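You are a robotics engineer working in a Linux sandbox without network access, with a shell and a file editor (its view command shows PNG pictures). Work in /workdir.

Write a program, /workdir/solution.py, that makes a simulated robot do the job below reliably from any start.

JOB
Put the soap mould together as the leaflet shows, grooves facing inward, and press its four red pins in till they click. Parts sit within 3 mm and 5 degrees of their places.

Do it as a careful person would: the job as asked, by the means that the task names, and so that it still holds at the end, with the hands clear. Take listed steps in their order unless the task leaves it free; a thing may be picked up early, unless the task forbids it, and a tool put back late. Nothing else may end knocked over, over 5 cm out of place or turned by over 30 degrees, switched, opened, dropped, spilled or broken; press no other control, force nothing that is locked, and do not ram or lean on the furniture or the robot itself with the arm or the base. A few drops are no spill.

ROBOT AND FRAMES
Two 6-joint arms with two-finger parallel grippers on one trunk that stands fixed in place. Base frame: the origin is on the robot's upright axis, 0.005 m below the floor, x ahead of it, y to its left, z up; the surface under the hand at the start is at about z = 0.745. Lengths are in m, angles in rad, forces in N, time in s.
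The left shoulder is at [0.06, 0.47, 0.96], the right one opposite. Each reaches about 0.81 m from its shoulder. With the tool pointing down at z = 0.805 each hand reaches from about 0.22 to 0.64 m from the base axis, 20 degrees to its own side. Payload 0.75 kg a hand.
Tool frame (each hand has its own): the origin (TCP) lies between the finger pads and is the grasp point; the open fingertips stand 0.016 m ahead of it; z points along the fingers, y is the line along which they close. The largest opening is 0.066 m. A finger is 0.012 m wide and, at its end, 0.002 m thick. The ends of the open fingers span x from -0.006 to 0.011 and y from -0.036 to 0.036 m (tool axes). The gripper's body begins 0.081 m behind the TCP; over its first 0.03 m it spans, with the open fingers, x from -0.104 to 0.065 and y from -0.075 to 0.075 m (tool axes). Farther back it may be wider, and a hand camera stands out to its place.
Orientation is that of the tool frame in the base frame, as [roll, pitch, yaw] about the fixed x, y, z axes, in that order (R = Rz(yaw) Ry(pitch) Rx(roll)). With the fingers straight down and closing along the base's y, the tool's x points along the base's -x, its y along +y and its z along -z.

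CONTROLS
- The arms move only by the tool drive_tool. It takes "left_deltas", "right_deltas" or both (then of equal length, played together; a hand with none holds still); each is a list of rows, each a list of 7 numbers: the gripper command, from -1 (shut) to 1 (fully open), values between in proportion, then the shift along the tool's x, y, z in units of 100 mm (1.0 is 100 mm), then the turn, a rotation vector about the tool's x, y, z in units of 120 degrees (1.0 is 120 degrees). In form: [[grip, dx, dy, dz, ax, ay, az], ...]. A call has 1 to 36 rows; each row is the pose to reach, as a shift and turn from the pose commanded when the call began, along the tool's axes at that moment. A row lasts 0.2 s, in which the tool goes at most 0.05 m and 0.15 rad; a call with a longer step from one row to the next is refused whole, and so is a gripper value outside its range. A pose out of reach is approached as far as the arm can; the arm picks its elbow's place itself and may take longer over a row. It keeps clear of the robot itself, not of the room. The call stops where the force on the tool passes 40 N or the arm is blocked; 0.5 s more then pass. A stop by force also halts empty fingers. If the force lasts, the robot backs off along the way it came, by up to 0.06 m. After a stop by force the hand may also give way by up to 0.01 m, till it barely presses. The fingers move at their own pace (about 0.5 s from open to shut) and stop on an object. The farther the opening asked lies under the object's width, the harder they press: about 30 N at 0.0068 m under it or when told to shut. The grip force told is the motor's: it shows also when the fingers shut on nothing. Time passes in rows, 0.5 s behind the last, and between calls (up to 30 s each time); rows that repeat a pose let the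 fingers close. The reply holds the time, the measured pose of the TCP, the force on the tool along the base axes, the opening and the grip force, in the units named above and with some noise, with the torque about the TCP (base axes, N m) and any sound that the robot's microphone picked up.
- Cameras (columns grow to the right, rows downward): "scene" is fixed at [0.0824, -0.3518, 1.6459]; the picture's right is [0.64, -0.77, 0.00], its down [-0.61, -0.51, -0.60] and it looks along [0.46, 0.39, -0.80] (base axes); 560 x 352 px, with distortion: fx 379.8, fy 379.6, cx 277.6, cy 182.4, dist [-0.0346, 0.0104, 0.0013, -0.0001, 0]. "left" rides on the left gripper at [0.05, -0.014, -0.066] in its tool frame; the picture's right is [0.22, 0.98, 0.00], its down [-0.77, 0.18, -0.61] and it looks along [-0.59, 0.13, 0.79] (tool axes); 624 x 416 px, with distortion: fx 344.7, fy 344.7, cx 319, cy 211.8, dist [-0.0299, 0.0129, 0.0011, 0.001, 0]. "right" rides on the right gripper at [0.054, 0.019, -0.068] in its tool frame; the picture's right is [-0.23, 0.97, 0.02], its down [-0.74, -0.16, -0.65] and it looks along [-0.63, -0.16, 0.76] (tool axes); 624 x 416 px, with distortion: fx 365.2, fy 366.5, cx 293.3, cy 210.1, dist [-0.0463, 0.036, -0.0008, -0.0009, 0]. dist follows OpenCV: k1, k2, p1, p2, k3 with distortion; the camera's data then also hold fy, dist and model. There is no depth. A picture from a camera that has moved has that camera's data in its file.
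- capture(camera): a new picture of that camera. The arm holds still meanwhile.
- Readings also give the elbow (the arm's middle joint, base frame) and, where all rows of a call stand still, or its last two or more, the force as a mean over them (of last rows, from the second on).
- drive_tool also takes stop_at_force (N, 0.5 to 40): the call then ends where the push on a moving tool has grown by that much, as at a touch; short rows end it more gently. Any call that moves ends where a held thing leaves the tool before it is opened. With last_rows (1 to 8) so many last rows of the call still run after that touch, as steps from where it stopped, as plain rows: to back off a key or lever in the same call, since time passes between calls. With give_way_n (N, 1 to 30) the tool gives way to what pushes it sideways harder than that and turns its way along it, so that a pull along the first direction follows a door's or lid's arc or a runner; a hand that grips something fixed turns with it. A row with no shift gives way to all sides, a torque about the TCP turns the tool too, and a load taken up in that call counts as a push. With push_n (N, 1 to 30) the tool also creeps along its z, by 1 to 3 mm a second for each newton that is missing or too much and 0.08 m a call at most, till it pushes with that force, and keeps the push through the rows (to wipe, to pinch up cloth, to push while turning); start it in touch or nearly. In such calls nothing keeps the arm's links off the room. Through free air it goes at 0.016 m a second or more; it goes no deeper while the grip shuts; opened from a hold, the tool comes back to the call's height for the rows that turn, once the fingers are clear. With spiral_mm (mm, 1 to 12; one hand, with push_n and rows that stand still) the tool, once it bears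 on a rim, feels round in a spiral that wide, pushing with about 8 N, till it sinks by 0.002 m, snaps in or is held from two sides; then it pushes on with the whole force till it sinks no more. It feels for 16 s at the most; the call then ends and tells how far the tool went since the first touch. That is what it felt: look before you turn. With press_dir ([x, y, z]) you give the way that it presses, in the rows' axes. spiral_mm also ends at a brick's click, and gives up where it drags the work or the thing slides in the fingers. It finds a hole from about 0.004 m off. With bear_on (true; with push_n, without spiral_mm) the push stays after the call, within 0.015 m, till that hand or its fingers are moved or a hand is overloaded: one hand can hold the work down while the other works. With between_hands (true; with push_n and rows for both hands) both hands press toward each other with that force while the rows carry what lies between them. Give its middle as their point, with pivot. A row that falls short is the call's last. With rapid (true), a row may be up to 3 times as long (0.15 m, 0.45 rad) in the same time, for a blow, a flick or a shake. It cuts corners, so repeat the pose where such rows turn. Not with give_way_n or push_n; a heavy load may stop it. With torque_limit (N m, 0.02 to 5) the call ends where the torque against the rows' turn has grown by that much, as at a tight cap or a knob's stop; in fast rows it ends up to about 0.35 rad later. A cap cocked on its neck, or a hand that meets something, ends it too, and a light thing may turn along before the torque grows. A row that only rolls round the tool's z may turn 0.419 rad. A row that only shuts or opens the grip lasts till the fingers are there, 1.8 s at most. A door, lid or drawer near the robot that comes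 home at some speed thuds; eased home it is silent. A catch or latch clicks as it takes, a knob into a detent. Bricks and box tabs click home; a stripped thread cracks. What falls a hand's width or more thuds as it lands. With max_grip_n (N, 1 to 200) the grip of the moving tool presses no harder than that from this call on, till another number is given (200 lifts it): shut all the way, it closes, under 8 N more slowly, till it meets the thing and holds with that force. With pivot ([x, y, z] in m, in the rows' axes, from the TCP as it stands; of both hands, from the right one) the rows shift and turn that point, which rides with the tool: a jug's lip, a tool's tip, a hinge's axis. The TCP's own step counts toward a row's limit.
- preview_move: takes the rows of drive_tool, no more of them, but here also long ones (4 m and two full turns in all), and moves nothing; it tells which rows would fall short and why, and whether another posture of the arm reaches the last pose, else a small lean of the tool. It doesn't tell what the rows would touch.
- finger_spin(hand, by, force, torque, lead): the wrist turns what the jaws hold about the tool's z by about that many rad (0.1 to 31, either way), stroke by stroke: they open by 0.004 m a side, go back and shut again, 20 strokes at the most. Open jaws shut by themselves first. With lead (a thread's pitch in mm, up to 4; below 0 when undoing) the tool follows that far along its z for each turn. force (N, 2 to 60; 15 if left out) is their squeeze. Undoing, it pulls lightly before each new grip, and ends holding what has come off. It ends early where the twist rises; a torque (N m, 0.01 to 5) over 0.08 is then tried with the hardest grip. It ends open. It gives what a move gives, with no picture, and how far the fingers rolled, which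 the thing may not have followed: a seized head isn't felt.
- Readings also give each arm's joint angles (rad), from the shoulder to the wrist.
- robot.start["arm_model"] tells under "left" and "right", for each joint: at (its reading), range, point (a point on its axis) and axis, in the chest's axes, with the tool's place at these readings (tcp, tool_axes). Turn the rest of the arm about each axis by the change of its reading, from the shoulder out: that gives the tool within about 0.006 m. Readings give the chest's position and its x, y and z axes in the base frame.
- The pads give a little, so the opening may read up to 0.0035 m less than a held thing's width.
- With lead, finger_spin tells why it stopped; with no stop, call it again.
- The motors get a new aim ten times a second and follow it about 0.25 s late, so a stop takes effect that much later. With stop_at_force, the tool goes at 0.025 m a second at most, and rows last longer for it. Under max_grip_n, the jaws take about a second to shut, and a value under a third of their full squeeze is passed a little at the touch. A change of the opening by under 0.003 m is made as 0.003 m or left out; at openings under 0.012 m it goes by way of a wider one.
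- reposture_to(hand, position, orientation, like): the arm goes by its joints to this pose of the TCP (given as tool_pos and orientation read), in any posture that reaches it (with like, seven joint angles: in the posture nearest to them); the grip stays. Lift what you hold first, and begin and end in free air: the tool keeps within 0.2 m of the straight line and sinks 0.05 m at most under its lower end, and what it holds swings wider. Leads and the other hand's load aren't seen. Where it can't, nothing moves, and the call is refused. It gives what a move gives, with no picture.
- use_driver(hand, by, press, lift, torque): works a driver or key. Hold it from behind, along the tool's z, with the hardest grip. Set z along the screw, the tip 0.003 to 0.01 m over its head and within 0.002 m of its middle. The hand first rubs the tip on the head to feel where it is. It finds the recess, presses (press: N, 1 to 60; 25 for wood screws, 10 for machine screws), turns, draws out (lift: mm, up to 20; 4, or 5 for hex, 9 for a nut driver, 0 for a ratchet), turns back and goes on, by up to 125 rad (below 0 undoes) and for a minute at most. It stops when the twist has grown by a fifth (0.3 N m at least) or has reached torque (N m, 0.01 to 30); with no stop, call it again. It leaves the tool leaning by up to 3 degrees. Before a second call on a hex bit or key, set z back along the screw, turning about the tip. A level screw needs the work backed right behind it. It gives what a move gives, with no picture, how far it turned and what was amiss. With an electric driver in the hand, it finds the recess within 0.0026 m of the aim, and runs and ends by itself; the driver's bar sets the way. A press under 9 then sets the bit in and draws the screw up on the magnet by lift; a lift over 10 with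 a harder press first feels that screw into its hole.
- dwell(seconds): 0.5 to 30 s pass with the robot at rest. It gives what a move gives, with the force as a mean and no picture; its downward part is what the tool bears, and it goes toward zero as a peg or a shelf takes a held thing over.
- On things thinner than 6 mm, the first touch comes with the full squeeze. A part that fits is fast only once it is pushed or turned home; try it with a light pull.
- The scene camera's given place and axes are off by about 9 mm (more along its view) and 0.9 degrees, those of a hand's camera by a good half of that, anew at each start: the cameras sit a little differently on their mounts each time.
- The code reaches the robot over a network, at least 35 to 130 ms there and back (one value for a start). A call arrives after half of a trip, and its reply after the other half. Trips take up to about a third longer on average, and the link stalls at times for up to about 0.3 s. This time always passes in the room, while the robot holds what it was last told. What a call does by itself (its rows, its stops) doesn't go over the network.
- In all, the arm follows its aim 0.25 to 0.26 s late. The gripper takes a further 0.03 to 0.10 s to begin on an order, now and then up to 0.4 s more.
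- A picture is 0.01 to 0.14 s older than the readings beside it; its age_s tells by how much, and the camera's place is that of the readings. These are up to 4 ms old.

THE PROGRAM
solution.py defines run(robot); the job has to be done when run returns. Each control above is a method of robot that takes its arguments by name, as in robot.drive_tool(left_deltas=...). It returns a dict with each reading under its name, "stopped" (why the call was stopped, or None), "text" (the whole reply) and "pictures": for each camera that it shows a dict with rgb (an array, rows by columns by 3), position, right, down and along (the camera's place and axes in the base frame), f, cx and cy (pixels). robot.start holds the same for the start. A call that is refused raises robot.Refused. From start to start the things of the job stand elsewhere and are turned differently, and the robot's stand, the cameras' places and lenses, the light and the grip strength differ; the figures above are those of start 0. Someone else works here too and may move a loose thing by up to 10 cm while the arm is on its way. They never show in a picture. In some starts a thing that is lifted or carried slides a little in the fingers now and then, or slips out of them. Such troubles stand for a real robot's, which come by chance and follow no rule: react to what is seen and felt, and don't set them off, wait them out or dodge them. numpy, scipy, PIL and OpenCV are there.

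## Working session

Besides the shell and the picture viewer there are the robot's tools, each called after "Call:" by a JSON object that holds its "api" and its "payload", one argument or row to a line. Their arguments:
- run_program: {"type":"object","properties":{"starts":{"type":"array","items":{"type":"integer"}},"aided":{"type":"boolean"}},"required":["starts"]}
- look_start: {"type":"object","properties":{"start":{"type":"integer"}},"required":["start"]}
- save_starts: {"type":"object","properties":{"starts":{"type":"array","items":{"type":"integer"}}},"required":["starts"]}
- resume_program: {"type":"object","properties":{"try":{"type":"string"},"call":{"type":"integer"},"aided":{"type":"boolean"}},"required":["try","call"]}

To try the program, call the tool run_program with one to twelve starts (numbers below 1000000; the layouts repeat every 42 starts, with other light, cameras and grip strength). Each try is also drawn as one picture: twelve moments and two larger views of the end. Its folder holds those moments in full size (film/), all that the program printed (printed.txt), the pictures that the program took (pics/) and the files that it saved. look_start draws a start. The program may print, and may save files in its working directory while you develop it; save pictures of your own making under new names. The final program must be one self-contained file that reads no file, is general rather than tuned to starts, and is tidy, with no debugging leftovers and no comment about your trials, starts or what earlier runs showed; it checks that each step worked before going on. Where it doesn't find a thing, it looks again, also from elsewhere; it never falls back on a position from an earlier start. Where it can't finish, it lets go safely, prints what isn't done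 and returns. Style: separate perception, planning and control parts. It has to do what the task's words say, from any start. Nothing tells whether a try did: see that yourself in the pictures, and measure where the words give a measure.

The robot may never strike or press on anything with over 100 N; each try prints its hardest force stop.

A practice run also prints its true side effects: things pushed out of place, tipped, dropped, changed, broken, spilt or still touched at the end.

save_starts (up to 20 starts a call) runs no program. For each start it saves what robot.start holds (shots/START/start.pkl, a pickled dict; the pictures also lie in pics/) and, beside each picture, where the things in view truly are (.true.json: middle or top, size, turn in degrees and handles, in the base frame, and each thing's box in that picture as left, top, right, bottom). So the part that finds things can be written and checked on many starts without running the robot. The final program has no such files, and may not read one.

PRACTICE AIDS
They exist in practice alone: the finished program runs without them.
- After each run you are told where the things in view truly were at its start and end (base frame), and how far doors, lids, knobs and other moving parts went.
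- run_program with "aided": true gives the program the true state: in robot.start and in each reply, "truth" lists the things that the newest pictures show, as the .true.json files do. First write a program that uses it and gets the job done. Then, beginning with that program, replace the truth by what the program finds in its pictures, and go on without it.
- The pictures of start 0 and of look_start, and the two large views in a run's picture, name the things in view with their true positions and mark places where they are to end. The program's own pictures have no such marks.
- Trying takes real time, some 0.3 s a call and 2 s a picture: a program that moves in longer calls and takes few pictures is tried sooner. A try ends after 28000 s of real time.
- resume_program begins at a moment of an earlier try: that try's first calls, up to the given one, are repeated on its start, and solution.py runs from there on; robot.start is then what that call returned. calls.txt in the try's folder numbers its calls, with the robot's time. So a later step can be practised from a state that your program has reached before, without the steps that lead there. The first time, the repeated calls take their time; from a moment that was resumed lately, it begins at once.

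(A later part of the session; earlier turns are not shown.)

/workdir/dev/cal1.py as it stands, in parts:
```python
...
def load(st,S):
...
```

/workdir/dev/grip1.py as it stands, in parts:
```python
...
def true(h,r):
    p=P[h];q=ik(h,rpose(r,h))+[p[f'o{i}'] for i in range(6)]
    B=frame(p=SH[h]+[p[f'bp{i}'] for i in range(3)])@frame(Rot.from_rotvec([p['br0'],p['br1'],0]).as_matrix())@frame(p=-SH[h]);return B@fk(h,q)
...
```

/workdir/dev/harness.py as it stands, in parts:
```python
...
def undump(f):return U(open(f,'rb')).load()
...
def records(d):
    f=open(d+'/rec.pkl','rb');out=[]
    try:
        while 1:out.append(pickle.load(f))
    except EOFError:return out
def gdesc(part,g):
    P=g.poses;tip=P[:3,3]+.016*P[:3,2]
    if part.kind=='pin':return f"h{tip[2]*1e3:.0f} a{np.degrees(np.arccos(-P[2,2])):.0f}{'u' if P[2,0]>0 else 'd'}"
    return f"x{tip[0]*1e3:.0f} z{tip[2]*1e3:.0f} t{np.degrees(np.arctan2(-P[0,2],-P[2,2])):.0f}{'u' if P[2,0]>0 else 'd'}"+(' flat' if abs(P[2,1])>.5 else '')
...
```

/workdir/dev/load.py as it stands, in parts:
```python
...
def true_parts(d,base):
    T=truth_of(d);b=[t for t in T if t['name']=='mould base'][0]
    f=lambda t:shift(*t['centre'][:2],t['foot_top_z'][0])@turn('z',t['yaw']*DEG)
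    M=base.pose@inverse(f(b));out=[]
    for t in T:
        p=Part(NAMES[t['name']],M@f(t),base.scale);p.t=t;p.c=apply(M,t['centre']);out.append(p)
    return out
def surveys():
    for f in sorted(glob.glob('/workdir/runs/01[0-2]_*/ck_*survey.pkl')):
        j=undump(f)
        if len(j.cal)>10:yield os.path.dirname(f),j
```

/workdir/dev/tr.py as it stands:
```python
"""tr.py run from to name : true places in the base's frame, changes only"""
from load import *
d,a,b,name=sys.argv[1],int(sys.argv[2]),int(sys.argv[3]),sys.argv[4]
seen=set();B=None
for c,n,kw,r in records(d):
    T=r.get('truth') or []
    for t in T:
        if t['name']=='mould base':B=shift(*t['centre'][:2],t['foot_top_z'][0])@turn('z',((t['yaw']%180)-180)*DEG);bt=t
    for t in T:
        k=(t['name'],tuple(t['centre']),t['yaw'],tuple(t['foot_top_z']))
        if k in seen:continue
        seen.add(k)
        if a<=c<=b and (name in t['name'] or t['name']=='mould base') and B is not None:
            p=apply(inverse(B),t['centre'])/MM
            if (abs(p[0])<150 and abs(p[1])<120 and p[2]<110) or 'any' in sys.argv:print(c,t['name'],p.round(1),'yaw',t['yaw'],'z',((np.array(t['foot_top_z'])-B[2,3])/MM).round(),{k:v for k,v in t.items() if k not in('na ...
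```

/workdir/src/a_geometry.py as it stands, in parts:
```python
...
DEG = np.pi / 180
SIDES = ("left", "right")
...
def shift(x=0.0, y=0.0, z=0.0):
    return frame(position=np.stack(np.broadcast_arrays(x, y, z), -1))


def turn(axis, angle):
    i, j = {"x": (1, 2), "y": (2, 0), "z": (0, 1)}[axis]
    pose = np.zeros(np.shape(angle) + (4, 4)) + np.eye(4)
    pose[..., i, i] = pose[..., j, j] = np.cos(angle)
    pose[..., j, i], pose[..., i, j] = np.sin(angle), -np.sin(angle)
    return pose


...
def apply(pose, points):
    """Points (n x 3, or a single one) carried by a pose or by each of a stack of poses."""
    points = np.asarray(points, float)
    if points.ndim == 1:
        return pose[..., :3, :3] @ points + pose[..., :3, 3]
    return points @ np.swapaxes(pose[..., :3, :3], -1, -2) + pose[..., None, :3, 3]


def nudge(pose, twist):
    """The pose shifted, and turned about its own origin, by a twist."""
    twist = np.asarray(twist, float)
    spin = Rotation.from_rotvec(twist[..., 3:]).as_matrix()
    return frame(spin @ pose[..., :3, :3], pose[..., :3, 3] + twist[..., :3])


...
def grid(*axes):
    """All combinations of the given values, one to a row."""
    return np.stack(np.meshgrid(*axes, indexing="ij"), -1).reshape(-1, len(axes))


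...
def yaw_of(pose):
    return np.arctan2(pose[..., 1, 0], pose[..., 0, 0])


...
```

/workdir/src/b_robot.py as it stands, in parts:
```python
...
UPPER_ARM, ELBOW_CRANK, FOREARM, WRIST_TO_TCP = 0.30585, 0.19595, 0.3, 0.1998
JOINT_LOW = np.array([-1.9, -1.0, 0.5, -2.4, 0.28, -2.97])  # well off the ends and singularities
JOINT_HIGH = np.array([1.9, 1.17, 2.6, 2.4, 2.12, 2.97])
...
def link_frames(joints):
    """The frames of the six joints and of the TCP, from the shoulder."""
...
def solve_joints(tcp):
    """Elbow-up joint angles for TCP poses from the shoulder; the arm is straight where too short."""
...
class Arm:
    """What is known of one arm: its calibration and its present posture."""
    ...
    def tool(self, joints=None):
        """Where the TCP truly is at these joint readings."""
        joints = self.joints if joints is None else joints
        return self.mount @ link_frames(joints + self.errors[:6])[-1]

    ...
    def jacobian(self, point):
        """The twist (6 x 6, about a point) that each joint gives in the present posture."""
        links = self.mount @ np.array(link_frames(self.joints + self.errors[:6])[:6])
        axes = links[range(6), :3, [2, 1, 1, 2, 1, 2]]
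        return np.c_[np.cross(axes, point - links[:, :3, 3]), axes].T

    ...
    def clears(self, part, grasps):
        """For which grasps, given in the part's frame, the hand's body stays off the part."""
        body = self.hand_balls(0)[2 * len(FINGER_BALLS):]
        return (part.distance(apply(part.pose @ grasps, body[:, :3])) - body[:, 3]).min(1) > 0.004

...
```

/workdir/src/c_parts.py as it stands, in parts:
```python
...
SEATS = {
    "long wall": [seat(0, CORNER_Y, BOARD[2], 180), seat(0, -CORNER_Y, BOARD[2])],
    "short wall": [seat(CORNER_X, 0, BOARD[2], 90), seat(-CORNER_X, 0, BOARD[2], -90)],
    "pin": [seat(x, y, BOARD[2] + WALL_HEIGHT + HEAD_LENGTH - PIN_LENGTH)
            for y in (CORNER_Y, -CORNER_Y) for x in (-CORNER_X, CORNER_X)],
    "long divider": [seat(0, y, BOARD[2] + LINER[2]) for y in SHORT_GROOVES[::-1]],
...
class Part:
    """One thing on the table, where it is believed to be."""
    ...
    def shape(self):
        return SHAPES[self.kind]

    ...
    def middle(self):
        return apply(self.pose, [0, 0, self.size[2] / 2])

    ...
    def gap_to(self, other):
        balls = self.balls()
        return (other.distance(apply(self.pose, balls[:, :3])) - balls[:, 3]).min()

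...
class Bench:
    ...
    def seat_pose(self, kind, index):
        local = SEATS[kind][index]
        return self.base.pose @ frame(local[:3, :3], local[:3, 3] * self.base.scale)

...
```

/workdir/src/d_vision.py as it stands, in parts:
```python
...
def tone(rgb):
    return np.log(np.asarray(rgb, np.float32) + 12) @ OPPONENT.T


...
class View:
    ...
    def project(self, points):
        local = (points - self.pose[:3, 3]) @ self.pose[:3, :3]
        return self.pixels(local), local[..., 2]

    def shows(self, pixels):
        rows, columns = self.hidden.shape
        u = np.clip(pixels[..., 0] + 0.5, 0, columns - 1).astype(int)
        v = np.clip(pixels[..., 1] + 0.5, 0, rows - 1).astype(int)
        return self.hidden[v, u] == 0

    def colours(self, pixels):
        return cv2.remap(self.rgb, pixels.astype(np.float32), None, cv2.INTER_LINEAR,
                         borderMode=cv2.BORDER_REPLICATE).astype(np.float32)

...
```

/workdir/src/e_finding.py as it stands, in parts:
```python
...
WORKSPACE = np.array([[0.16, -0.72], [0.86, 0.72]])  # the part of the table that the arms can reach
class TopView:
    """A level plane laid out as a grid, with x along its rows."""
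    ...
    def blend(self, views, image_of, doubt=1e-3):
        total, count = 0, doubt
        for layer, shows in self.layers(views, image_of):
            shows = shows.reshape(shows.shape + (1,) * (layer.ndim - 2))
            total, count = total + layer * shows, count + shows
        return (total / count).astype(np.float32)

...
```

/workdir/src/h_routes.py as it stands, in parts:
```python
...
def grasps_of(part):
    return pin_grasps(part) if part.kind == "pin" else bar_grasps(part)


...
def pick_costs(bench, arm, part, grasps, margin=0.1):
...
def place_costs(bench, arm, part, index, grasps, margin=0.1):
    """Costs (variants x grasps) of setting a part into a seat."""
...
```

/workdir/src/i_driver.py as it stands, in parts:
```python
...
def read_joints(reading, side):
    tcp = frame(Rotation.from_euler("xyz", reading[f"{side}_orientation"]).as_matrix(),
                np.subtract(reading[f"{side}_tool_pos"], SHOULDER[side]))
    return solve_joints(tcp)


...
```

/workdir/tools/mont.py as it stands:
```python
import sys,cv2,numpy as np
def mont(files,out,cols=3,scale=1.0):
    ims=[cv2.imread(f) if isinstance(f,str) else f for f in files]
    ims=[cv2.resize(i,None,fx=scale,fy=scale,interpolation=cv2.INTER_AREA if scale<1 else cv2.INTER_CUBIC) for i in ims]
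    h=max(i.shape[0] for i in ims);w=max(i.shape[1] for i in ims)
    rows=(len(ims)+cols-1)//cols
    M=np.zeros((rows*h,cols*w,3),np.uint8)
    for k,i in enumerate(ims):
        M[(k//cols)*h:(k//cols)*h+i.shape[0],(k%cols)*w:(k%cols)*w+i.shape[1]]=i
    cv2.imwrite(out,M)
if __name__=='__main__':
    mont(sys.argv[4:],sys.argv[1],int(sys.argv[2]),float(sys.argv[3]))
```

Call:
{"api": "run_program", "payload": {
  "starts": [1,3],
  "aided": true
}}

```text
start 1: the program ran to its end; ended at 163 s after 115 calls; force stops 0; side effects: none; picture: runs/013_start1/film.png
truly, at the start (base frame, m): long mould wall middle [0.505, 0.208, 0.758], turned -15.0 degrees; short mould wall middle [0.614, 0.272, 0.758], turned -8.0 degrees; long mould wall middle [0.537, 0.251, 0.758], turned -9.0 degrees; short mould wall middle [0.688, 0.397, 0.758], turned 97.0 degrees; long divider middle [0.504, -0.226, 0.764], turned -157.0 degrees; long divider middle [0.515, -0.252, 0.764], turned -157.0 degrees; short divider middle [0.526, -0.278, 0.764], turned -157.0 degrees; short divider middle [0.537, -0.304, 0.764], turned -157.0 degrees; short divider middle [0.549, -0.33, 0.764], turned -157.0 degrees; short divider middle [0.56, -0.356, 0.764], turned -157.0 degrees; locking pin middle [0.534, 0.355, 0.745], turned -13.0 degrees; locking pin middle [0.359, -0.139, 0.745], turned -168.0 degrees; locking pin middle [0.365, 0.128, 0.745], turned -149.0 degrees; locking pin middle [0.383, -0.221, 0.745], turned 139.0 degrees; pin block middle [0.368, 0.006, 0.753], turned -106.0 degrees; divider holder middle [0.532, -0.291, 0.747], turned -67.0 degrees
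truly, at the end (base frame, m): long mould wall middle [0.505, 0.208, 0.758], turned -15.0 degrees; short mould wall middle [0.614, 0.272, 0.758], turned -8.0 degrees; long mould wall middle [0.472, -0.012, 0.775], turned -88.0 degrees; short mould wall middle [0.688, 0.397, 0.758], turned 97.0 degrees; long divider middle [0.504, -0.226, 0.764], turned -157.0 degrees; long divider middle [0.515, -0.252, 0.764], turned -157.0 degrees; short divider middle [0.526, -0.278, 0.764], turned -157.0 degrees; short divider middle [0.537, -0.304, 0.764], turned -157.0 degrees; short divider middle [0.549, -0.33, 0.764], turned -157.0 degrees; short divider middle [0.56, -0.356, 0.764], turned -157.0 degrees; locking pin middle [0.534, 0.358, 0.745], turned 57.0 degrees; locking pin middle [0.365, 0.128, 0.745], turned -149.0 degrees; locking pin middle [0.383, -0.221, 0.745], turned 139.0 degrees; pin block middle [0.368, 0.006, 0.753], turned -106.0 degrees; mould base middle [0.553, -0.006, 0.748], turned -88.0 degrees; divider holder middle [0.532, -0.291, 0.747], turned -67.0 degrees
Traceback (most recent call last):
  File "/workdir/dev/harness.py", line 58, in main
    else:run(R)
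         ~~~^^^
  File "solution.py", line 2063, in run
    Job(robot).work()
    ~~~~~~~~~~~~~~~^^
  File "solution.py", line 2058, in work
    self.advance()
    ~~~~~~~~~~~~^^
  File "solution.py", line 2041, in advance
    raise Setback(f"no way to put in a {kind}")
<run_path>.Setback: no way to put in a long wall

start 3: the program ran to its end; ended at 141 s after 87 calls; force stops 0; side effects: sm side1 is still touched; picture: runs/013_start3/film.png
truly, at the start (base frame, m): long mould wall middle [0.557, 0.395, 0.766], turned 19.0 degrees; short mould wall middle [0.418, 0.311, 0.766], turned 14.0 degrees; long mould wall middle [0.521, 0.269, 0.766], turned 9.0 degrees; short mould wall middle [0.487, 0.466, 0.766], turned 6.0 degrees; long divider middle [0.563, -0.203, 0.772], turned -166.0 degrees; long divider middle [0.57, -0.231, 0.772], turned -166.0 degrees; short divider middle [0.577, -0.259, 0.772], turned -166.0 degrees; short divider middle [0.584, -0.288, 0.772], turned -166.0 degrees; short divider middle [0.591, -0.316, 0.772], turned -166.0 degrees; short divider middle [0.598, -0.344, 0.772], turned -166.0 degrees; locking pin middle [0.356, 0.192, 0.752], turned 93.0 degrees; locking pin middle [0.387, 0.224, 0.752], turned 53.0 degrees; locking pin middle [0.407, -0.258, 0.752], turned -147.0 degrees; locking pin middle [0.405, -0.089, 0.752], turned 94.0 degrees; pin block middle [0.363, -0.016, 0.761], turned -80.0 degrees; divider holder middle [0.581, -0.273, 0.754], turned -76.0 degrees
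truly, at the end (base frame, m): long mould wall middle [0.557, 0.395, 0.766], turned 19.0 degrees; short mould wall middle [0.418, 0.311, 0.766], turned 14.0 degrees; long mould wall middle [0.381, -0.068, 0.918], turned 29.0 degrees; short mould wall middle [0.487, 0.466, 0.766], turned 6.0 degrees; long divider middle [0.563, -0.203, 0.772], turned -166.0 degrees; long divider middle [0.57, -0.231, 0.772], turned -166.0 degrees; short divider middle [0.577, -0.259, 0.772], turned -166.0 degrees; short divider middle [0.584, -0.288, 0.772], turned -166.0 degrees; short divider middle [0.591, -0.316, 0.772], turned -166.0 degrees; short divider middle [0.598, -0.344, 0.772], turned -166.0 degrees; locking pin middle [0.356, 0.192, 0.752], turned 93.0 degrees; locking pin middle [0.387, 0.224, 0.752], turned 53.0 degrees; locking pin middle [0.405, -0.089, 0.752], turned 94.0 degrees; pin block middle [0.363, -0.016, 0.761], turned -80.0 degrees; mould base middle [0.537, 0.009, 0.756], turned -72.0 degrees; divider holder middle [0.581, -0.273, 0.754], turned -76.0 degrees
58, in work
    self.advance()
    ~~~~~~~~~~~~^^
  File "solution.py", line 2046, in advance
    skills.hand_over(arm, route.holds[1][1])
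    ~~~~~~~~~~~~~~~~^^^^^^^^^^^^^^^^^^^^^^^^
  File "solution.py", line 1827, in hand_over
    self.go(taker, plan_watch(bench, taker, [giver.joints]))
    ~~~~~~~^^^^^^^^^^^^^^^^^^^^^^^^^^^^^^^^^^^^^^^^^^^^^^^^^
  File "solution.py", line 1771, in go
    way = plan_transit(self.bench, arm, posture)
  File "solution.py", line 1256, in plan_transit
    raise Setback(f"the {arm.side} arm finds no free way")
<run_path>.Setback: the right arm finds no free way
```

```bash
cd /workdir && grep -v "trim" runs/013_start1/notes.txt | cut -c1-170 | head -70; echo; tail -n +12 runs/013_start3/notes.txt | head -24| cut -c1-170; cat dev/tr.py >/dev/null; python dev/tr.py runs/013_start1 0 200 "locking pin" any
```

```text
   6    5.3 base 1.157 [552.0 32.0 761.8]
  52   84.6 cal 22 13 13 1.186 0.982
  52   84.6 cal 22 22 22 1.069 0.978
  52   84.6 cal 22 22 22 1.036 0.978
  53   84.6 leaflet 0.707
  77  114.4 guesses long wall [76.3 74.2 67.1 65.5 38.6 37.1 36.8 33.3 32.4 31.4 29.3 28.8]
  77  114.4 guesses short wall [73.6 69.9 67.6 65.3 18.6 17.5 16.6 16.2 12.9 12.8 8.7 7.9]
  77  114.4 guesses long divider [65.7 55.6 41.6 35.9 32.2 25.8 21.4 14.7 14.3 11.9]
  77  114.4 guesses short divider [57.9 54.4 52.4 49.0 44.7 43.2 40.8 40.5 40.4 38.9 35.4 35.1]
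  77  114.4 guesses block [9.4 8.8 7.8 5.8 5.6 3.9 3.8 3.8 3.1]
  77  114.4 guesses pin [68.6 66.5 66.0 65.7 64.6 63.8 62.6 61.0 58.3 57.0 51.0 33.0]
  77  114.4 CHECKPOINT survey
  77  114.4 ROUTE 1.3 long wall>1 L x-42 z20 t-15d
  79  124.3   follow long wall 1 0.716 [0.6 0.3 0.0 0.1 0.6 0.1]
  79  124.3   follow short wall 1 0.690 [0.3 -0.1 0.0 0.2 0.0 0.0]
  79  124.3   follow long wall 1 0.634 [0.3 -0.0 0.1 0.1 0.4 -0.4]
  81  127.9   follow long wall 1 0.723 [0.0 -0.1 -0.0 0.1 -0.1 -0.1]
  81  127.9   follow short wall 1 0.744 [0.3 -0.0 -0.0 0.3 -0.2 0.2]
  81  127.9   follow long wall 1 0.660 [0.0 -0.1 0.0 0.0 -0.0 0.6]
  82  129.6   settle [-0.2 -2.0 -2.1 0.0 -1.5 -2.1]
  83  130.4   settle [-3.9 -0.1 -2.6 -2.6 0.1 -2.6]
  84  131.3   settle [-1.1 -1.6 -0.5 -0.0 -0.9 -0.5]
  85  132.1   settle [-0.7 0.5 -0.3 0.4 0.6 -0.3]
  86  133.6   settle [1.5 0.7 1.1 1.4 0.6 1.1]
  87  135.2  grip 14.400 14.968 27.200
  88  137.5 CHECKPOINT step0
  88  137.5 ROUTE 0.3 long wall>1 L x-41 z21 t-15d
  89  140.8  watcher 0.741 0.889 [42.3 -166.7 81.7]
  92  145.7  load 0.696 0.696 [-0.8 -0.5 0.7 3.8 -0.8 0.7] 14.400
  92  145.7   mould 0.741 [-0.1 0.1 0.1]
  92  145.7  AT [-3.3 1.9 74.8 -3.3 3.5 70.2 -2.6 2.8 72.5] push 0.910
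  95  148.1  load 0.708 0.708 [0.3 -0.0 0.1 3.6 -0.7 -0.8] 14.400
  95  148.1   mould 0.701 [-0.1 0.1 0.3]
  95  148.1  AT [-1.5 1.1 12.3 -1.5 2.0 11.6 -1.3 1.8 11.9] push -0.141
  95  148.1 CHECKPOINT over
  96  149.5   settle [1.3 -0.9 1.8 1.3 -2.7 1.9]
  97  150.4   settle [-0.4 -2.0 2.2 -0.4 -2.6 0.8]
  98  151.2   settle [1.7 0.8 2.3 1.7 2.2 3.4]
  99  152.1   settle [0.9 0.9 1.0 0.9 1.4 1.7]
 100  152.9   settle [-0.7 -0.8 1.8 -0.7 -0.5 0.8]
 101  153.7   settle [-0.8 -0.6 2.5 -0.8 -0.4 1.0]
 103  153.7  load 0.660 0.660 [0.3 0.0 -0.4 2.3 5.4 3.0] 14.400
 103  153.7   mould 0.689 [-0.1 -0.1 0.3]
 103  153.7  AT [0.1 1.1 4.8 0.1 -0.1 5.0 0.1 1.0 4.9] push -2.055
 103  153.7   settle [-0.1 -1.1 2.0 -0.1 0.1 1.8]
 103  153.7   settle [-0.1 -1.1 2.0 -0.1 0.1 1.8]
 104  155.1   settle [2.1 1.2 0.2 2.2 1.1 3.6]
 105  156.0   settle [0.6 0.6 -1.3 0.6 0.4 0.7]
 107  156.0  load 0.655 0.655 [-0.2 -0.0 -0.1 -0.8 -1.4 1.6] 14.400
 107  156.0   mould 0.697 [-0.0 0.0 0.3]
 107  156.0  AT [-0.3 -0.4 8.1 -0.3 -0.5 6.6 -0.0 0.3 7.4] push -0.632
 107  156.0   settle [0.3 0.4 -1.3 0.3 0.5 0.2]
 110  157.6  load 0.656 0.656 [-0.2 0.1 -0.0 10.1 6.2 -3.6] 14.400
 110  157.6   mould 0.690 [0.0 -0.0 0.1]
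 110  157.6  AT [2.9 -0.4 0.3 2.9 -0.1 0.4 2.9 0.2 0.3] push 6.073
 110  157.6 INSERTED long wall 1 attempt 0
 115  162.5   follow long wall 1 0.669 [-0.3 0.2 0.1 0.4 -0.1 -1.0]
 115  162.5   mould 0.718 [-0.0 0.0 -0.3] [2.8 -0.8 2.8 -0.5]
 115  162.5 PLACED long wall 1 0.665 [2.8 -0.8 0.4 2.8 -0.5 0.4 2.7 -0.2 0.4]
 115  162.5 CHECKPOINT step1
 115  162.5 ROUTE inf 
 115  162.5 CRASH Traceback (most recent call last):
  File "/workdir/dev/harness.py", line 58, in main
    else:run(R)
         ~~~^^^
  File "solution.py", line 2063, in run
    Job(robot).work()
    ~~~~~~~~~~~~~~~^^
  File "solution.py", line 2058, in work
    self.advance()

  77  113.3 CHECKPOINT survey
  77  113.3 ROUTE 12.9 long wall>0 L x28 z21 t-0u > R x-40 z21 t-90d flat > L x42 z21 t41u
  79  122.7   follow short wall 1 0.712 [0.1 0.1 0.1 0.0 0.2 -0.3]
  79  122.7   follow pin 1 0.503 [-3.6 -1.5 -0.2 15.7 -25.4 11.6]
  79  122.7   follow pin 1 0.644 [0.1 -0.2 0.3 -25.9 -12.4 8.1]
  79  122.7   follow long wall 1 0.628 [-0.1 -0.2 0.1 -0.2 0.3 0.5]
  81  130.1   follow short wall 1 0.737 [-0.4 -0.0 0.0 0.0 -0.3 -0.5]
  81  130.1   follow pin 1 0.537 [-1.0 0.6 -0.0 1.5 2.2 12.6]
  81  130.1   follow pin 1 0.708 [-0.1 0.0 0.6 39.1 15.5 -19.3]
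  81  130.1   follow long wall 1 0.693 [-0.1 -0.2 0.0 -0.6 0.7 -1.1]
  82  131.6   settle [-0.7 -2.1 0.1 -0.6 -1.9 0.1]
  83  132.5    trim [0.0 0.0 0.0 7.7 8.1 -2.9] [-0.6 0.7 0.8 7.5 8.6 -0.6] 0.396
  83  132.5   settle [0.6 -0.0 -0.5 0.4 -0.5 -0.5]
  84  133.8   settle [-1.0 -0.6 1.5 -0.8 -0.6 1.5]
  85  135.4  grip 14.700 15.505 27.100
  86  137.4 CHECKPOINT step0
  86  137.4 ROUTE 12.6 long wall>0 L x29 z23 t-0u > R x-40 z21 t-90d flat > L x42 z21 t41u
  87  140.7  watcher 0.566 0.778 [-142.6 118.3 35.7]
  87  140.7 CRASH Traceback (most recent call last):
  File "/workdir/dev/harness.py", line 58, in main
    else:run(R)
         ~~~^^^
  File "solution.py", line 2063, in run
    Job(robot).work()
7 mould base [-0.  0. 11.] yaw -88.0 z [ 0. 22.] 
88 locking pin [-364.4   -6.3    8. ] yaw 57.0 z [-8. 24.] 
```

View /workdir/runs/013_start1/film.png

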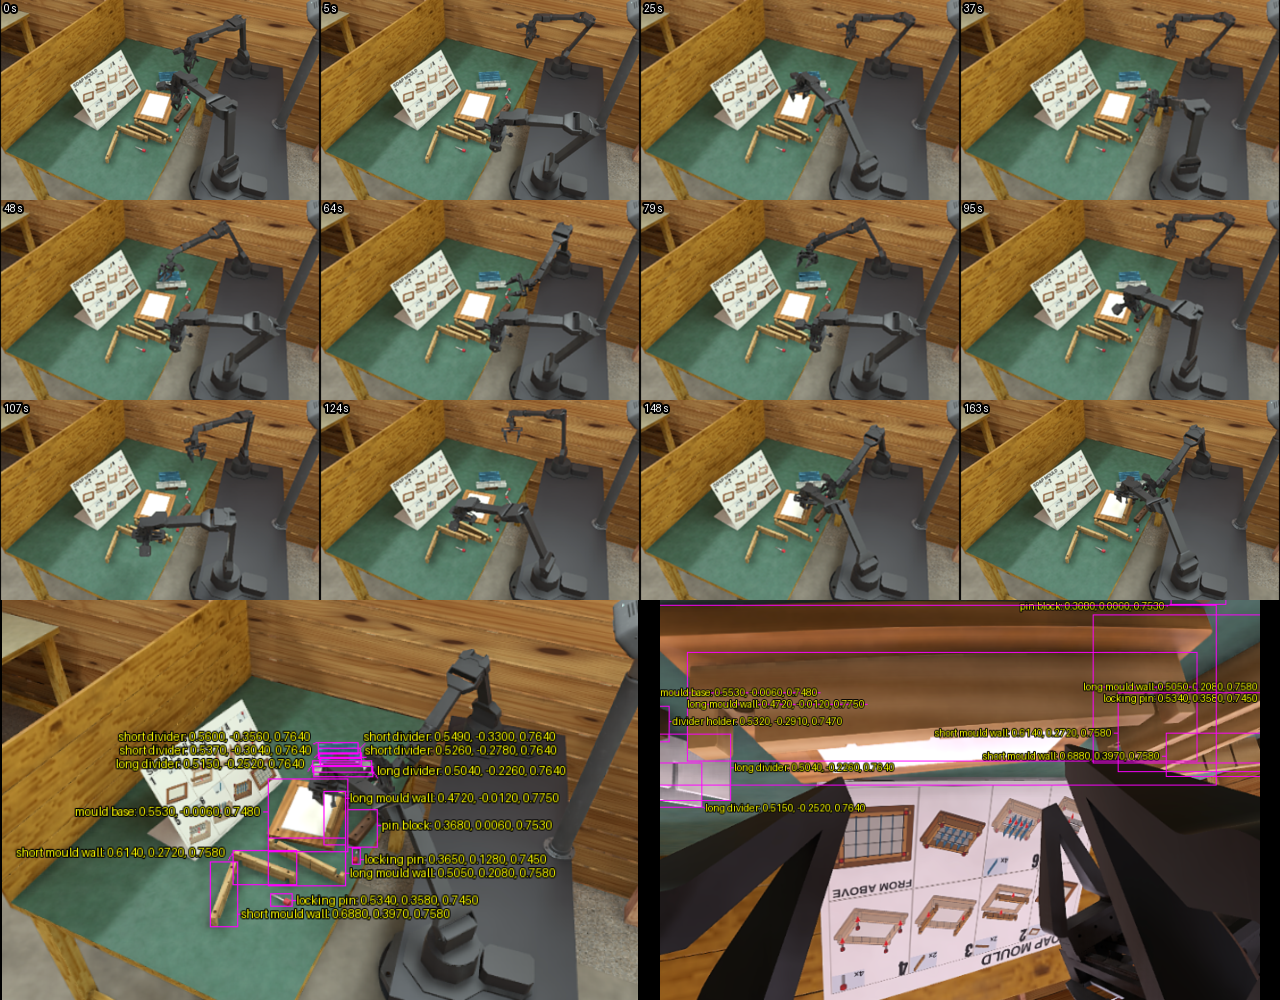

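```bash
cd /workdir && export OPENBLAS_NUM_THREADS=1 && cat > dev/t1.py <<'EOF'
from load import *
import json
R=records('runs/013_start1')
s=R[0][3]
for j in s['arm_model']['left']['joints'] if 'joints' in s['arm_model']['left'] else s['arm_model']['left']:print(j if not isinstance(j,dict) else (j['at'],j['range']))
print(read_joints(s,'left'))
seen=set()
for d in ('runs/012_start0','runs/013_start1'):
  mx=-np.ones(6)*9;mn=np.ones(6)*9
  for c,n,kw,r in records(d):
    if 'text' in r and n=='drive_tool':
        for side in SIDES:q=read_joints(r,side);mx=np.maximum(mx,q);mn=np.minimum(mn,q)
        for l in r['text'].split('\n'):
            if 'joints allow' in l and len(seen)<3:seen.add(l);print(c,l)
  print(mn,mx)
xs=[]
for f in sorted(glob.glob('shots/*/pics/*scene.true.json'),key=lambda f:int(f.split('/')[1])):
    T=json.load(open(f));T=T['things'] if isinstance(T,dict) else T
    for t in T:
        if t['name']=='mould base':print(f.split('/')[1],t['centre'],t['yaw'],end=' | ')
    for t in T:
        if t['name']=='pin block':print(t['centre'],t['yaw'],end='')
    print()
EOF
python dev/t1.py
```

```text
at
range
point
axis
slides
tcp
tool_axes
[-0.73  0.24  1.48  0.    1.45 -0.73]
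4 left joints allow a turn about the tool's z of: [2.967, -2.967]
5 right joints allow a turn about the tool's z of: [2.967, -2.967]
7 left joints allow a turn about the tool's z of: [5.411, -0.524]
[-1.42 -0.42  0.59 -1.52  0.39 -2.5 ] [1.37 1.11 2.31 1.46 1.6  2.78]
[-1.32 -0.41  0.59 -1.53  0.48 -2.86] [1.35 0.98 2.16 1.53 1.59 2.69]
0 [0.535, 0.008, 0.756] -92.0 | [0.356, 0.028, 0.761] -96.0
[0.368, 0.006, 0.753] -106.0
2 [0.459, 0.083, 0.758] -76.0 | [0.299, 0.044, 0.764] -76.0
[0.363, -0.016, 0.761] -80.0
[0.329, 0.031, 0.759] -94.0
[0.336, -0.039, 0.759] -100.0
6 [0.41, -0.059, 0.743] -101.0 | [0.248, -0.027, 0.75] -101.0
[0.313, 0.059, 0.765] -91.0
8 [0.461, 0.075, 0.748] -89.0 | [0.29, 0.064, 0.753] -87.0
9 [0.534, -0.02, 0.76] -100.0 | [0.347, -0.02, 0.765] -88.0
[0.287, 0.1, 0.766] -80.0
11 [0.544, 0.019, 0.751] -92.0 | [0.321, 0.012, 0.756] -89.0
12 [0.428, -0.024, 0.75] -103.0 | [0.269, 0.026, 0.755] -95.0
13 [0.535, -0.006, 0.751] -101.0 | [0.35, 0.012, 0.757] -92.0
14 [0.52, 0.099, 0.752] -88.0 | [0.355, 0.092, 0.757] -88.0
[0.27, -0.011, 0.754] -104.0
16 [0.502, 0.026, 0.758] -81.0 | [0.329, -0.03, 0.763] -79.0
17 [0.459, 0.015, 0.742] -80.0 | [0.302, -0.001, 0.747] -78.0
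18 [0.524, 0.062, 0.75] -81.0 | [0.354, 0.039, 0.756] -83.0
19 [0.479, -0.011, 0.747] -84.0 | [0.288, -0.034, 0.752] -90.0
```

```bash
cd /workdir && export OPENBLAS_NUM_THREADS=1 && cat > dev/t1.py <<'EOF'
from load import *
s=records('runs/013_start1')[0][3]
m=s['arm_model']['left'];print(m['at'],m['range'])
EOF
python dev/t1.py; grep -h "TEXT" runs/012_start0/notes.txt | cut -c1-260 | head -8
```

```text
[0.73461, 0.23894, 0.0, 1.47742, -0.0007, 1.44758, 0.73164] [[-3.05433, 3.05433], [-1.81514, 1.22173], [0.0, 0.0], [0.03491, 3.10669], [-3.05433, 3.05433], [-1.8326, 2.19911], [-3.05433, 3.05433]]
 362  379.9 TEXT None ["right hand out of reach, approached as far as the arm can: row 1 (row 1: the arm can't take that pose from this posture; short by 0.0 m and 0.052 rad)"]
```

```bash
cd /workdir && export OPENBLAS_NUM_THREADS=1 && cat > dev/t1.py <<'EOF'
from load import *
j=undump('runs/013_start1/ck_0077_survey.pkl');b=j.bench
print(b.table,[p.kind for p in b.parts])
JOINT_HIGH[1]=1.21;JOINT_LOW[2]=0.42
LEANS=np.array([0,7,13,18,24,30])*DEG
sc=0.97;b.base.scale=sc
def setup(x,y,yaw,upto,z):
    b.table=z
    b.base.pose=shift(x,y,z)@turn('z',yaw*DEG);b.parts=[b.base]
    for kind,seats in SEATS.items():
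        if kind==upto:break
        for i in range(len(seats)):
            p=Part(kind,b.seat_pose(kind,i),sc);p.seat=i;b.parts.append(p)
for z in (0.735,0.755):
  for kind,i in (('long wall',0),('long divider',0),('pin',0),('short divider',1)):
    for x in (0.54,0.555,0.57,0.585):
        setup(x,0,-90,kind,z);p=Part(kind,np.eye(4),sc);out=[]
        for a in b.arms:
            g=grasps_of(p);g=g[a.clears(p,g.poses)]
            c=place_costs(b,a,p,i,g,0.05)+g.costs
            out.append((c.min(1) if kind=='long wall' else round(c.min(),1),harness.gdesc(p,g[c.min(0).argmin()])))
        print(z,kind,x,*out)
EOF
python dev/t1.py
```

```text
0.7362611794945345 ['base', 'leaflet', 'long wall', 'long wall', 'short wall', 'short wall', 'long divider', 'long divider', 'short divider', 'short divider', 'short divider', 'short divider', 'holder', 'pin', 'pin', 'pin', 'pin']
0.735 long wall 0.54 (array([ inf,  inf,  inf, 7.71, 7.66]), 'x70 z20 t41u') (array([ inf,  inf, 7.97, 7.26, 7.35]), 'x-84 z20 t-41d')
0.735 long wall 0.555 (array([ inf,  inf,  inf,  inf, 9.59]), 'x98 z27 t35u') (array([ inf,  inf,  inf,  inf, 8.94]), 'x-98 z20 t-35d')
0.735 long wall 0.57 (array([inf, inf, inf, inf, inf]), 'x-98 z20 t-41d') (array([inf, inf, inf, inf, inf]), 'x-98 z20 t-41d')
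0.735 long wall 0.585 (array([inf, inf, inf, inf, inf]), 'x-98 z20 t-41d') (array([inf, inf, inf, inf, inf]), 'x-98 z20 t-41d')
0.735 long divider 0.54 (np.float64(3.4), 'x56 z22 t35u') (np.float64(3.3), 'x-56 z22 t-35d')
0.735 long divider 0.555 (np.float64(inf), 'x-70 z15 t-41d') (np.float64(inf), 'x-70 z15 t-41d')
0.735 long divider 0.57 (np.float64(inf), 'x-70 z15 t-41d') (np.float64(inf), 'x-70 z15 t-41d')
0.735 long divider 0.585 (np.float64(inf), 'x-70 z15 t-41d') (np.float64(inf), 'x-70 z15 t-41d')
0.735 pin 0.54 (np.float64(0.4), 'h55 a40u') (np.float64(inf), 'h54 a0d')
0.735 pin 0.555 (np.float64(0.4), 'h55 a40u') (np.float64(inf), 'h54 a0d')
0.735 pin 0.57 (np.float64(0.5), 'h55 a40u') (np.float64(inf), 'h54 a0d')
0.735 pin 0.585 (np.float64(0.7), 'h55 a40d') (np.float64(inf), 'h54 a0d')
0.735 short divider 0.54 (np.float64(2.3), 'x42 z22 t27u') (np.float64(inf), 'x-42 z15 t-41d')
0.735 short divider 0.555 (np.float64(2.5), 'x-42 z22 t-27d') (np.float64(inf), 'x-42 z15 t-41d')
0.735 short divider 0.57 (np.float64(2.9), 'x42 z22 t27u') (np.float64(inf), 'x-42 z15 t-41d')
0.735 short divider 0.585 (np.float64(inf), 'x-42 z15 t-41d') (np.float64(inf), 'x-42 z15 t-41d')
0.755 long wall 0.54 (array([ inf,  inf, 7.24, 6.94, 7.17]), 'x84 z20 t35u') (array([ inf,  inf, 6.99, 6.55, 6.95]), 'x-70 z20 t-41d')
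0.755 long wall 0.555 (array([ inf,  inf,  inf,  inf, 8.77]), 'x98 z20 t35u') (array([ inf,  inf,  inf, 8.73, 8.31]), 'x-84 z20 t-41d')
0.755 long wall 0.57 (array([inf, inf, inf, inf, inf]), 'x-98 z20 t-41d') (array([inf, inf, inf, inf, inf]), 'x-98 z20 t-41d')
0.755 long wall 0.585 (array([inf, inf, inf, inf, inf]), 'x-98 z20 t-41d') (array([inf, inf, inf, inf, inf]), 'x-98 z20 t-41d')
0.755 long divider 0.54 (np.float64(3.2), 'x-56 z22 t-35d') (np.float64(2.5), 'x-42 z15 t-35d')
0.755 long divider 0.555 (np.float64(4.2), 'x56 z22 t41d') (np.float64(4.0), 'x-56 z22 t-41d')
0.755 long divider 0.57 (np.float64(inf), 'x-70 z15 t-41d') (np.float64(inf), 'x-70 z15 t-41d')
0.755 long divider 0.585 (np.float64(inf), 'x-70 z15 t-41d') (np.float64(inf), 'x-70 z15 t-41d')
0.755 pin 0.54 (np.float64(0.3), 'h55 a40u') (np.float64(inf), 'h54 a0d')
0.755 pin 0.555 (np.float64(0.3), 'h55 a40u') (np.float64(inf), 'h54 a0d')
0.755 pin 0.57 (np.float64(0.4), 'h55 a40u') (np.float64(inf), 'h54 a0d')
0.755 pin 0.585 (np.float64(0.6), 'h55 a40d') (np.float64(inf), 'h54 a0d')
0.755 short divider 0.54 (np.float64(2.1), 'x-42 z22 t-27d') (np.float64(inf), 'x-42 z15 t-41d')
0.755 short divider 0.555 (np.float64(2.3), 'x42 z22 t27u') (np.float64(inf), 'x-42 z15 t-41d')
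0.755 short divider 0.57 (np.float64(3.0), 'x42 z22 t27u') (np.float64(inf), 'x-42 z15 t-41d')
0.755 short divider 0.585 (np.float64(inf), 'x-42 z15 t-41d') (np.float64(inf), 'x-42 z15 t-41d')
```

```bash
cd /workdir && export OPENBLAS_NUM_THREADS=1 && grep -h "trim" runs/013_start1/notes.txt | cut -c1-170; cat > dev/t1.py <<'EOF'
from load import *
np.set_printoptions(precision=1)
d=sys.argv[1];side=sys.argv[2];a,b=int(sys.argv[3]),int(sys.argv[4])
R=records(d);q=None
arm=Arm(side,np.eye(4),None)
for c,n,kw,r in R:
    if n=='capture':continue
    q1=read_joints(r,side)
    if a<=c<=b and f'{side}_deltas' in kw:
        rows=np.array(kw[f'{side}_deltas']);T=link_frames(q)[-1]
        dq=solve_joints(T@nudge(np.eye(4),rows[-1,1:]*np.repeat([.1,120*DEG],3)))-q
        arm.joints=q1;wrist=apply(arm.tool(),[0,0,-WRIST_TO_TCP])
        tq=-arm.jacobian(wrist).T@np.r_[r[f'{side}_ft_force'],r[f'{side}_wrist_torque']]
        print(c,len(rows),'cmd',dq*1e3,'got',(q1-q)*1e3,'tq',(tq*[10,1,1,10,10,10]))
    q=q1
print(q)
EOF
cp dev/t1.py dev/jt.py; python dev/jt.py runs/013_start1 left 80 112
```

```text
  83  130.4    trim [0.0 0.0 -10.8 -19.3 17.5 8.8] [-1.6 1.5 -0.8 -20.0 11.9 8.7] -0.902
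  84  131.3    trim [0.0 0.0 -13.6 5.3 12.3 0.0] [0.4 -1.2 -9.0 13.2 12.0 -8.0] 0.147
  85  132.1    trim [0.0 0.0 0.0 -7.2 -8.1 4.3] [-0.1 0.6 -2.6 -13.6 -1.6 9.9] -0.969
  97  150.4    trim [0.0 0.0 0.0 -10.2 0.0 10.9] [-0.7 1.4 -2.1 -1.9 -5.5 5.8] -0.616
  98  151.2    trim [0.0 0.0 -6.8 -4.4 18.0 0.0] [0.4 2.0 -2.3 -3.9 18.9 5.6] -0.215
  99  152.1    trim [0.0 0.0 -6.5 -1.7 0.0 -4.8] [-0.1 -0.2 -4.2 -1.4 3.3 -4.1] -0.388
 100  152.9    trim [0.0 0.0 0.0 0.0 -6.3 0.0] [0.4 3.0 -4.1 -1.3 -7.1 1.6] -0.627
 101  153.7    trim [0.0 0.0 0.0 0.0 4.1 -1.9] [0.3 -0.7 3.9 -2.1 -4.3 1.7] -2.055
 104  155.1    trim [0.0 0.0 -7.9 0.0 13.7 -7.2] [-0.5 2.4 -9.1 5.4 22.7 -12.3] -0.263
 105  156.0    trim [0.0 0.0 0.0 -4.9 -9.8 4.5] [-0.2 -0.7 -4.9 -2.5 0.8 0.0] -0.632
80 14 cmd [-225.2  -88.6  374.   494.  -486.  1103.8] got [-221.1  -61.7  354.6  496.5 -489.9 1094.6] tq [-1.9 -1.9  0.8  1.5 -1.2  1.3]
82 4 cmd [ -6.3  78.9  23.2  14.5 -74.2 -20.5] got [ -5.4  55.2  20.8  23.3 -68.7 -17.6] tq [-4.7  1.2  0.9  0.2 -0.9 -0.1]
83 1 cmd [  2.5  -0.5 -22.  -19.4  21.7  11.6] got [ -1.6   1.5  -0.8 -20.   11.9   8.7] tq [ 0.4  0.6 -1.   0.1  0.4  0.4]
84 1 cmd [ 0.5  0.  -8.9  8.2 10.4 -1.7] got [ 0.4 -1.2 -9.  13.2 12.  -8. ] tq [-2.9  1.1 -1.1  0.4  0.5  0. ]
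85 1 cmd [  0.4  -1.6   5.7  -8.3 -10.3   3.5] got [ -0.1   0.6  -2.6 -13.6  -1.6   9.9] tq [ 1.3  0.6 -1.1  0.2 -0.5  0.4]
86 4 cmd [ -0.2  61.3  32.2  29.  -96.5 -31.2] got [  0.3  57.4  18.2  24.5 -94.5 -27.1] tq [-0.2  0.6  0.8  0.2 -1.   0.2]
87 4 cmd [ 0.  0.  0.  0. -0. -0.] got [-0.1  0.5  1.9  2.1 -4.2 -1.3] tq [-3.3  1.3  1.2  0.1 -1.2 -0.3]
88 8 cmd [  -2.3 -173.9  -40.8  -36.7  173.7   44.9] got [  -0.2 -147.   -22.2  -42.2  171.5   48.7] tq [-0.5 -2.5 -1.8  0.2  0.2  0.5]
89 13 cmd [-251.5  430.5 -821.4 -334.5  476.7 1264.2] got [-254.4  421.  -846.4 -308.8  496.5 1252.9] tq [-3.4  0.8 -1.1 -0.7  0.5  1. ]
93 6 cmd [  -1.4   69.7   95.7  -19.5 -153.6   35.7] got [   0.9   69.3   78.   -24.5 -153.3   39.1] tq [ 2.4  0.8  0.6 -0.4 -1.5  0.7]
96 2 cmd [ -3.5   8.8  11.7   0.1 -22.4   2.3] got [ -0.1   7.9   9.9  -2.3 -21.3   1.3] tq [-2.2  1.9  1.   0.4 -0.8  0.7]
97 1 cmd [  6.1   0.1  -7.7 -13.    3.3   9.8] got [-0.7  1.4 -2.1 -1.9 -5.5  5.8] tq [-0.6  0.6  0.5 -1.  -0.9  0.4]
98 1 cmd [ -0.    0.1 -14.9  -1.2  17.8  -3.8] got [ 0.4  2.  -2.3 -3.9 18.9  5.6] tq [ 0.3  0.8 -0.9 -1.3  0.3 -0.1]
99 1 cmd [-0.   0.  -4.4 -1.5 -0.4 -4.9] got [-0.1 -0.2 -4.2 -1.4  3.3 -4.1] tq [-3.5  0.6 -1.3 -1.5  0.3 -1. ]
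100 1 cmd [ 0.  -0.   5.1  2.6 -6.5  2.8] got [ 0.4  3.  -4.1 -1.3 -7.1  1.6] tq [-0.4  0.5 -0.   0.2 -1.3  0.4]
101 1 cmd [ 0.   0.  -0.  -0.9  6.1 -4.7] got [ 0.3 -0.7  3.9 -2.1 -4.3  1.7] tq [-4.7 -0.2  0.6 -1.2 -1.3 -0.2]
104 1 cmd [  0.2   0.  -13.2   0.6  11.8  -7. ] got [ -0.5   2.4  -9.1   5.4  22.7 -12.3] tq [ 1.4  0.7 -1.2 -1.2  0.7 -0.6]
105 1 cmd [ 0.  -0.   3.4 -3.7 -8.6  7.1] got [-0.2 -0.7 -4.9 -2.5  0.8  0. ] tq [-4.5  0.5 -1.4 -1.   0.4  0.1]
108 3 cmd [ -6.1   8.9  45.   11.  -52.7   5.6] got [ -5.2   2.4  23.5   0.2 -47.6   4.6] tq [ 0.9  4.3  2.7  0.5 -3.7  0.9]
111 3 cmd [-0.  0. -0.  0.  0. -0.] got [ 0.3  6.2 -0.1  1.5 -3.7  3.4] tq [-2.5  1.3  0.8  1.  -0.6  1.2]
112 7 cmd [  -1.  -118.7  -63.1   11.5  130.9  -34.6] got [ -1.5 -99.  -26.4  15.7 115.  -29.2] tq [-2.8 -2.3 -1.2  0.1  0.8 -0.5]
[-0.8  0.9  0.9 -0.1  1.1  0.9]
```

```bash
cd /workdir && export OPENBLAS_NUM_THREADS=1 && cat >> dev/load.py <<'EOF'
class Friction:pass
Part.checked=False
def plan_pic(j,views,area=None,step=0.001,parts=None):
    b=j.bench;area=WORKSPACE if area is None else area
    top=TopView(b.table+0.015,step,area);im=np.uint8(top.blend(views,lambda v:v.rgb.astype(np.float32)))[:,:,::-1].copy()
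    for p in parts or b.parts:
        for box in (p.shape.boxes if p.kind=='pin' else [(p.shape.low,p.shape.high)]):
            c=apply(p.pose,grid(*zip(*box))*p.scale)[:,:2]
            cv2.polylines(im,[cv2.convexHull(np.int32((c-area[0])/step))],True,(255,0,255))
    return np.ascontiguousarray(im.swapaxes(0,1)[::-1,::-1])
EOF
sed -i 's/01\[0-2\]_\*/0*_*/' dev/load.py
cat > dev/t1.py <<'EOF'
from load import *
ims=[]
for d,j in surveys():
    b=j.bench;s=d.split('start')[1]
    o=[]
    for p in b.parts:
        if p.kind=='pin':
            g=sorted((p.gap_to(q),q.kind) for q in b.parts if q is not p)[0]
            G=grasps_of(p);c=min(pick_costs(b,a,p,G[a.clears(p,G.poses)]).min() for a in b.arms)
            o.append(f'{g[1]} {g[0]*1e3:.0f} x{p.middle[0]:.2f} c{c:.1f}')
    print(s,len(b.parts),' | '.join(o))
    if s in('12','16','1','6'):ims.append(plan_pic(j,j.survey,np.array([[.16,-.3],[.5,.3]])))
mont(ims,'tmp/a.png',2,1.0)
EOF
python dev/t1.py
```

```text
10 2 
11 2 
13 2 
16 2 
18 2 
2 2 
6 2 
9 2 
0 18 long wall 30 x0.36 c0.0 | pin 39 x0.38 c0.0 | block 5 x0.38 c1.3 | long divider 24 x0.39 c0.0
12 18 long divider 27 x0.23 c0.9 | base 24 x0.25 c0.0 | pin 27 x0.21 cinf | long wall 16 x0.46 c0.0
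7 17 block 19 x0.31 c0.0 | long wall 27 x0.31 c0.0 | base 1 x0.32 c3.9
1 17 pin 21 x0.38 c0.1 | short wall 56 x0.53 c0.0 | pin 22 x0.36 c0.0 | base 70 x0.36 c0.0
3 18 pin -0 x0.36 c0.0 | pin 1 x0.39 c2.5 | block 4 x0.41 c0.7 | long divider 21 x0.41 c0.0
```

View /workdir/tmp/a.png

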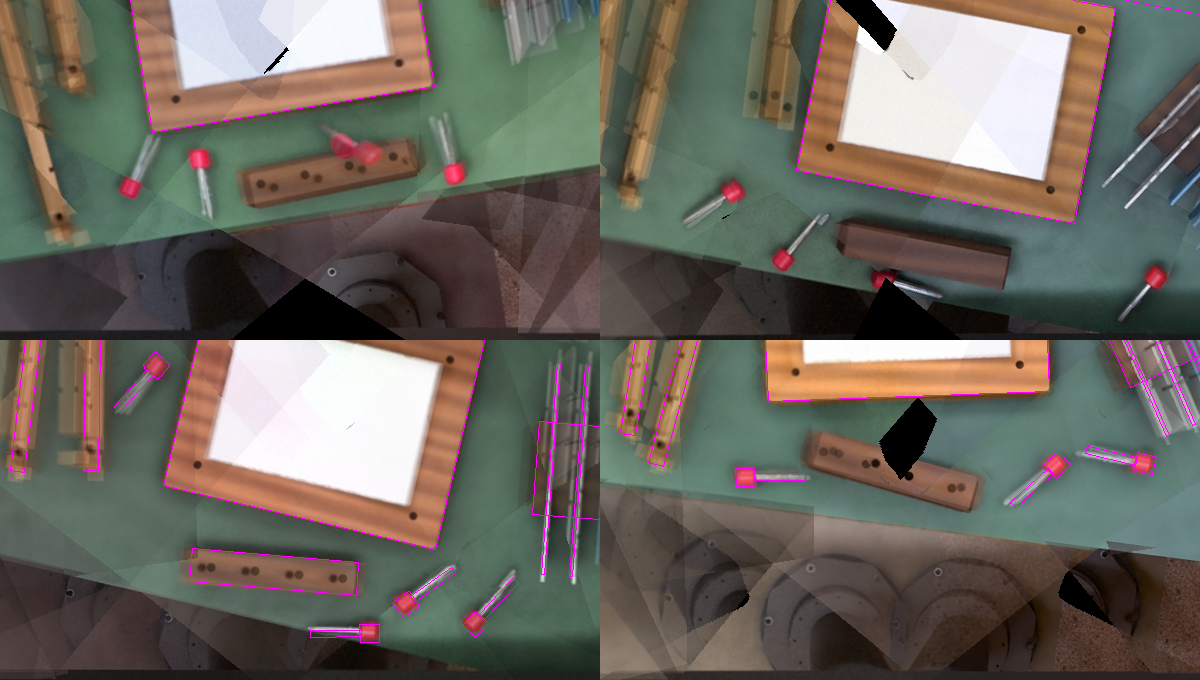

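```bash
cd /workdir && export OPENBLAS_NUM_THREADS=1 && cat > dev/t1.py <<'EOF'
from load import *
for d,j in surveys():
    b=j.bench;s=d.split('start')[1]
    T=[p for p in true_parts(d,b.base) if p.kind=='block'][0]
    if s=='1':T.c=np.array([.368,.006,T.c[2]])
    pts=apply(shift(T.c[0],T.c[1],b.table+.032)@turn('z',yaw_of(T.pose)),grid((-.043,0,.043),(-.008,.008),[0]))
    o=[]
    for v in j.survey:
        px,_=v.project(pts)
        if v.shows(px).all():
            tones=tone(cv2.GaussianBlur(v.rgb,(3,3),.6));green=tones[::4,::4][(tones[::4,::4,1]<-.1)&(v.hidden[::4,::4]==0)]
            o.append(np.median(tone(v.colours(px[None]))[0],0)-np.median(green,0)*[1,0,.6])
    print(s,*o)
EOF
python dev/t1.py; cat dev/t_find.py
```

```text
10 [-0.06  0.29  0.26]
11 [0.07 0.36 0.34] [0.08 0.24 0.34]
13 [-0.07  0.35  0.41] [-0.11  0.28  0.4 ] [-0.09  0.26  0.39]
16 [-0.08  0.35  0.33] [0.04 0.4  0.35]
18 [0.15 0.18 0.26] [0.14 0.19 0.26]
2 [0.11 0.26 0.23]
6 [-0.17  0.29  0.22]
9 [0.02 0.38 0.26]
0
12 [0.11 0.4  0.27] [0.13 0.29 0.34]
7 [-0.03  0.34  0.21] [-0.1   0.29  0.3 ]
1
3
from load import *
ims=[]
for d,j in surveys():
    if len(sys.argv)>1 and d.split('start')[1] not in sys.argv[1:]:continue
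    b=j.bench;b.parts=[b.base];V=j.survey+j.cal;t0=time.time();print(d)
    b.outline=find_outline(j.survey,b.table);b.parts.append(find_leaflet(V+[j.scene],b));ts=[time.time()-t0]
    for k,n,fl in(('long wall',2,0),('short wall',2,0),('long divider',2,HOLDER_FLOOR*MM),('short divider',4,HOLDER_FLOOR*MM),('block',1,0)):
        b.parts+=find_bars(j.survey,b,k,n,fl);ts.append(time.time()-t0)
    b.parts+=find_pins(V,b,4);ts.append(time.time()-t0);b.parts.append(place_holder(b));print('   times',np.array(ts))
    T=true_parts(d,b.base);o=[]
    for p in b.parts[2:]:
        t=min([t for t in T if t.kind==p.kind],key=lambda t:length(t.c-p.middle))
        e=(yaw_of(p.pose)-yaw_of(t.pose))/DEG;m=360 if 'wall' in p.kind else 180
        o.append(f"{p.kind[0]}{p.kind.split()[-1][0]} {length(t.c-p.middle)*1e3:.1f}/{(e+m/2)%m-m/2 if p.kind!='pin' else np.arccos(p.pose[2,2])/DEG:.1f} q{getattr(p,'quality',0):.2f}")
    print('  ',len(o),' | '.join(o))
    dump(j,d+'/found.pkl')
    top=TopView(b.table+.0,.0025);im=top.blend(j.survey+[j.scene],lambda v:v.rgb.astype(np.float32))[:,:,::-1].astype(np.uint8).copy()
    px=lambda P:np.int32((P[...,:2]-top.corner)/top.step)
    cv2.polylines(im,[px(b.outline)],True,(255,255,0))
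    for p in b.parts:cv2.polylines(im,[cv2.convexHull(px(apply(p.pose,grid(*zip(p.shape.low,p.shape.high))*p.scale)))],True,(255,0,255))
    ims.append(im.transpose(1,0,2)[::-1,::-1].copy())
mont(ims,'/workdir/tmp/m.png',3)
```

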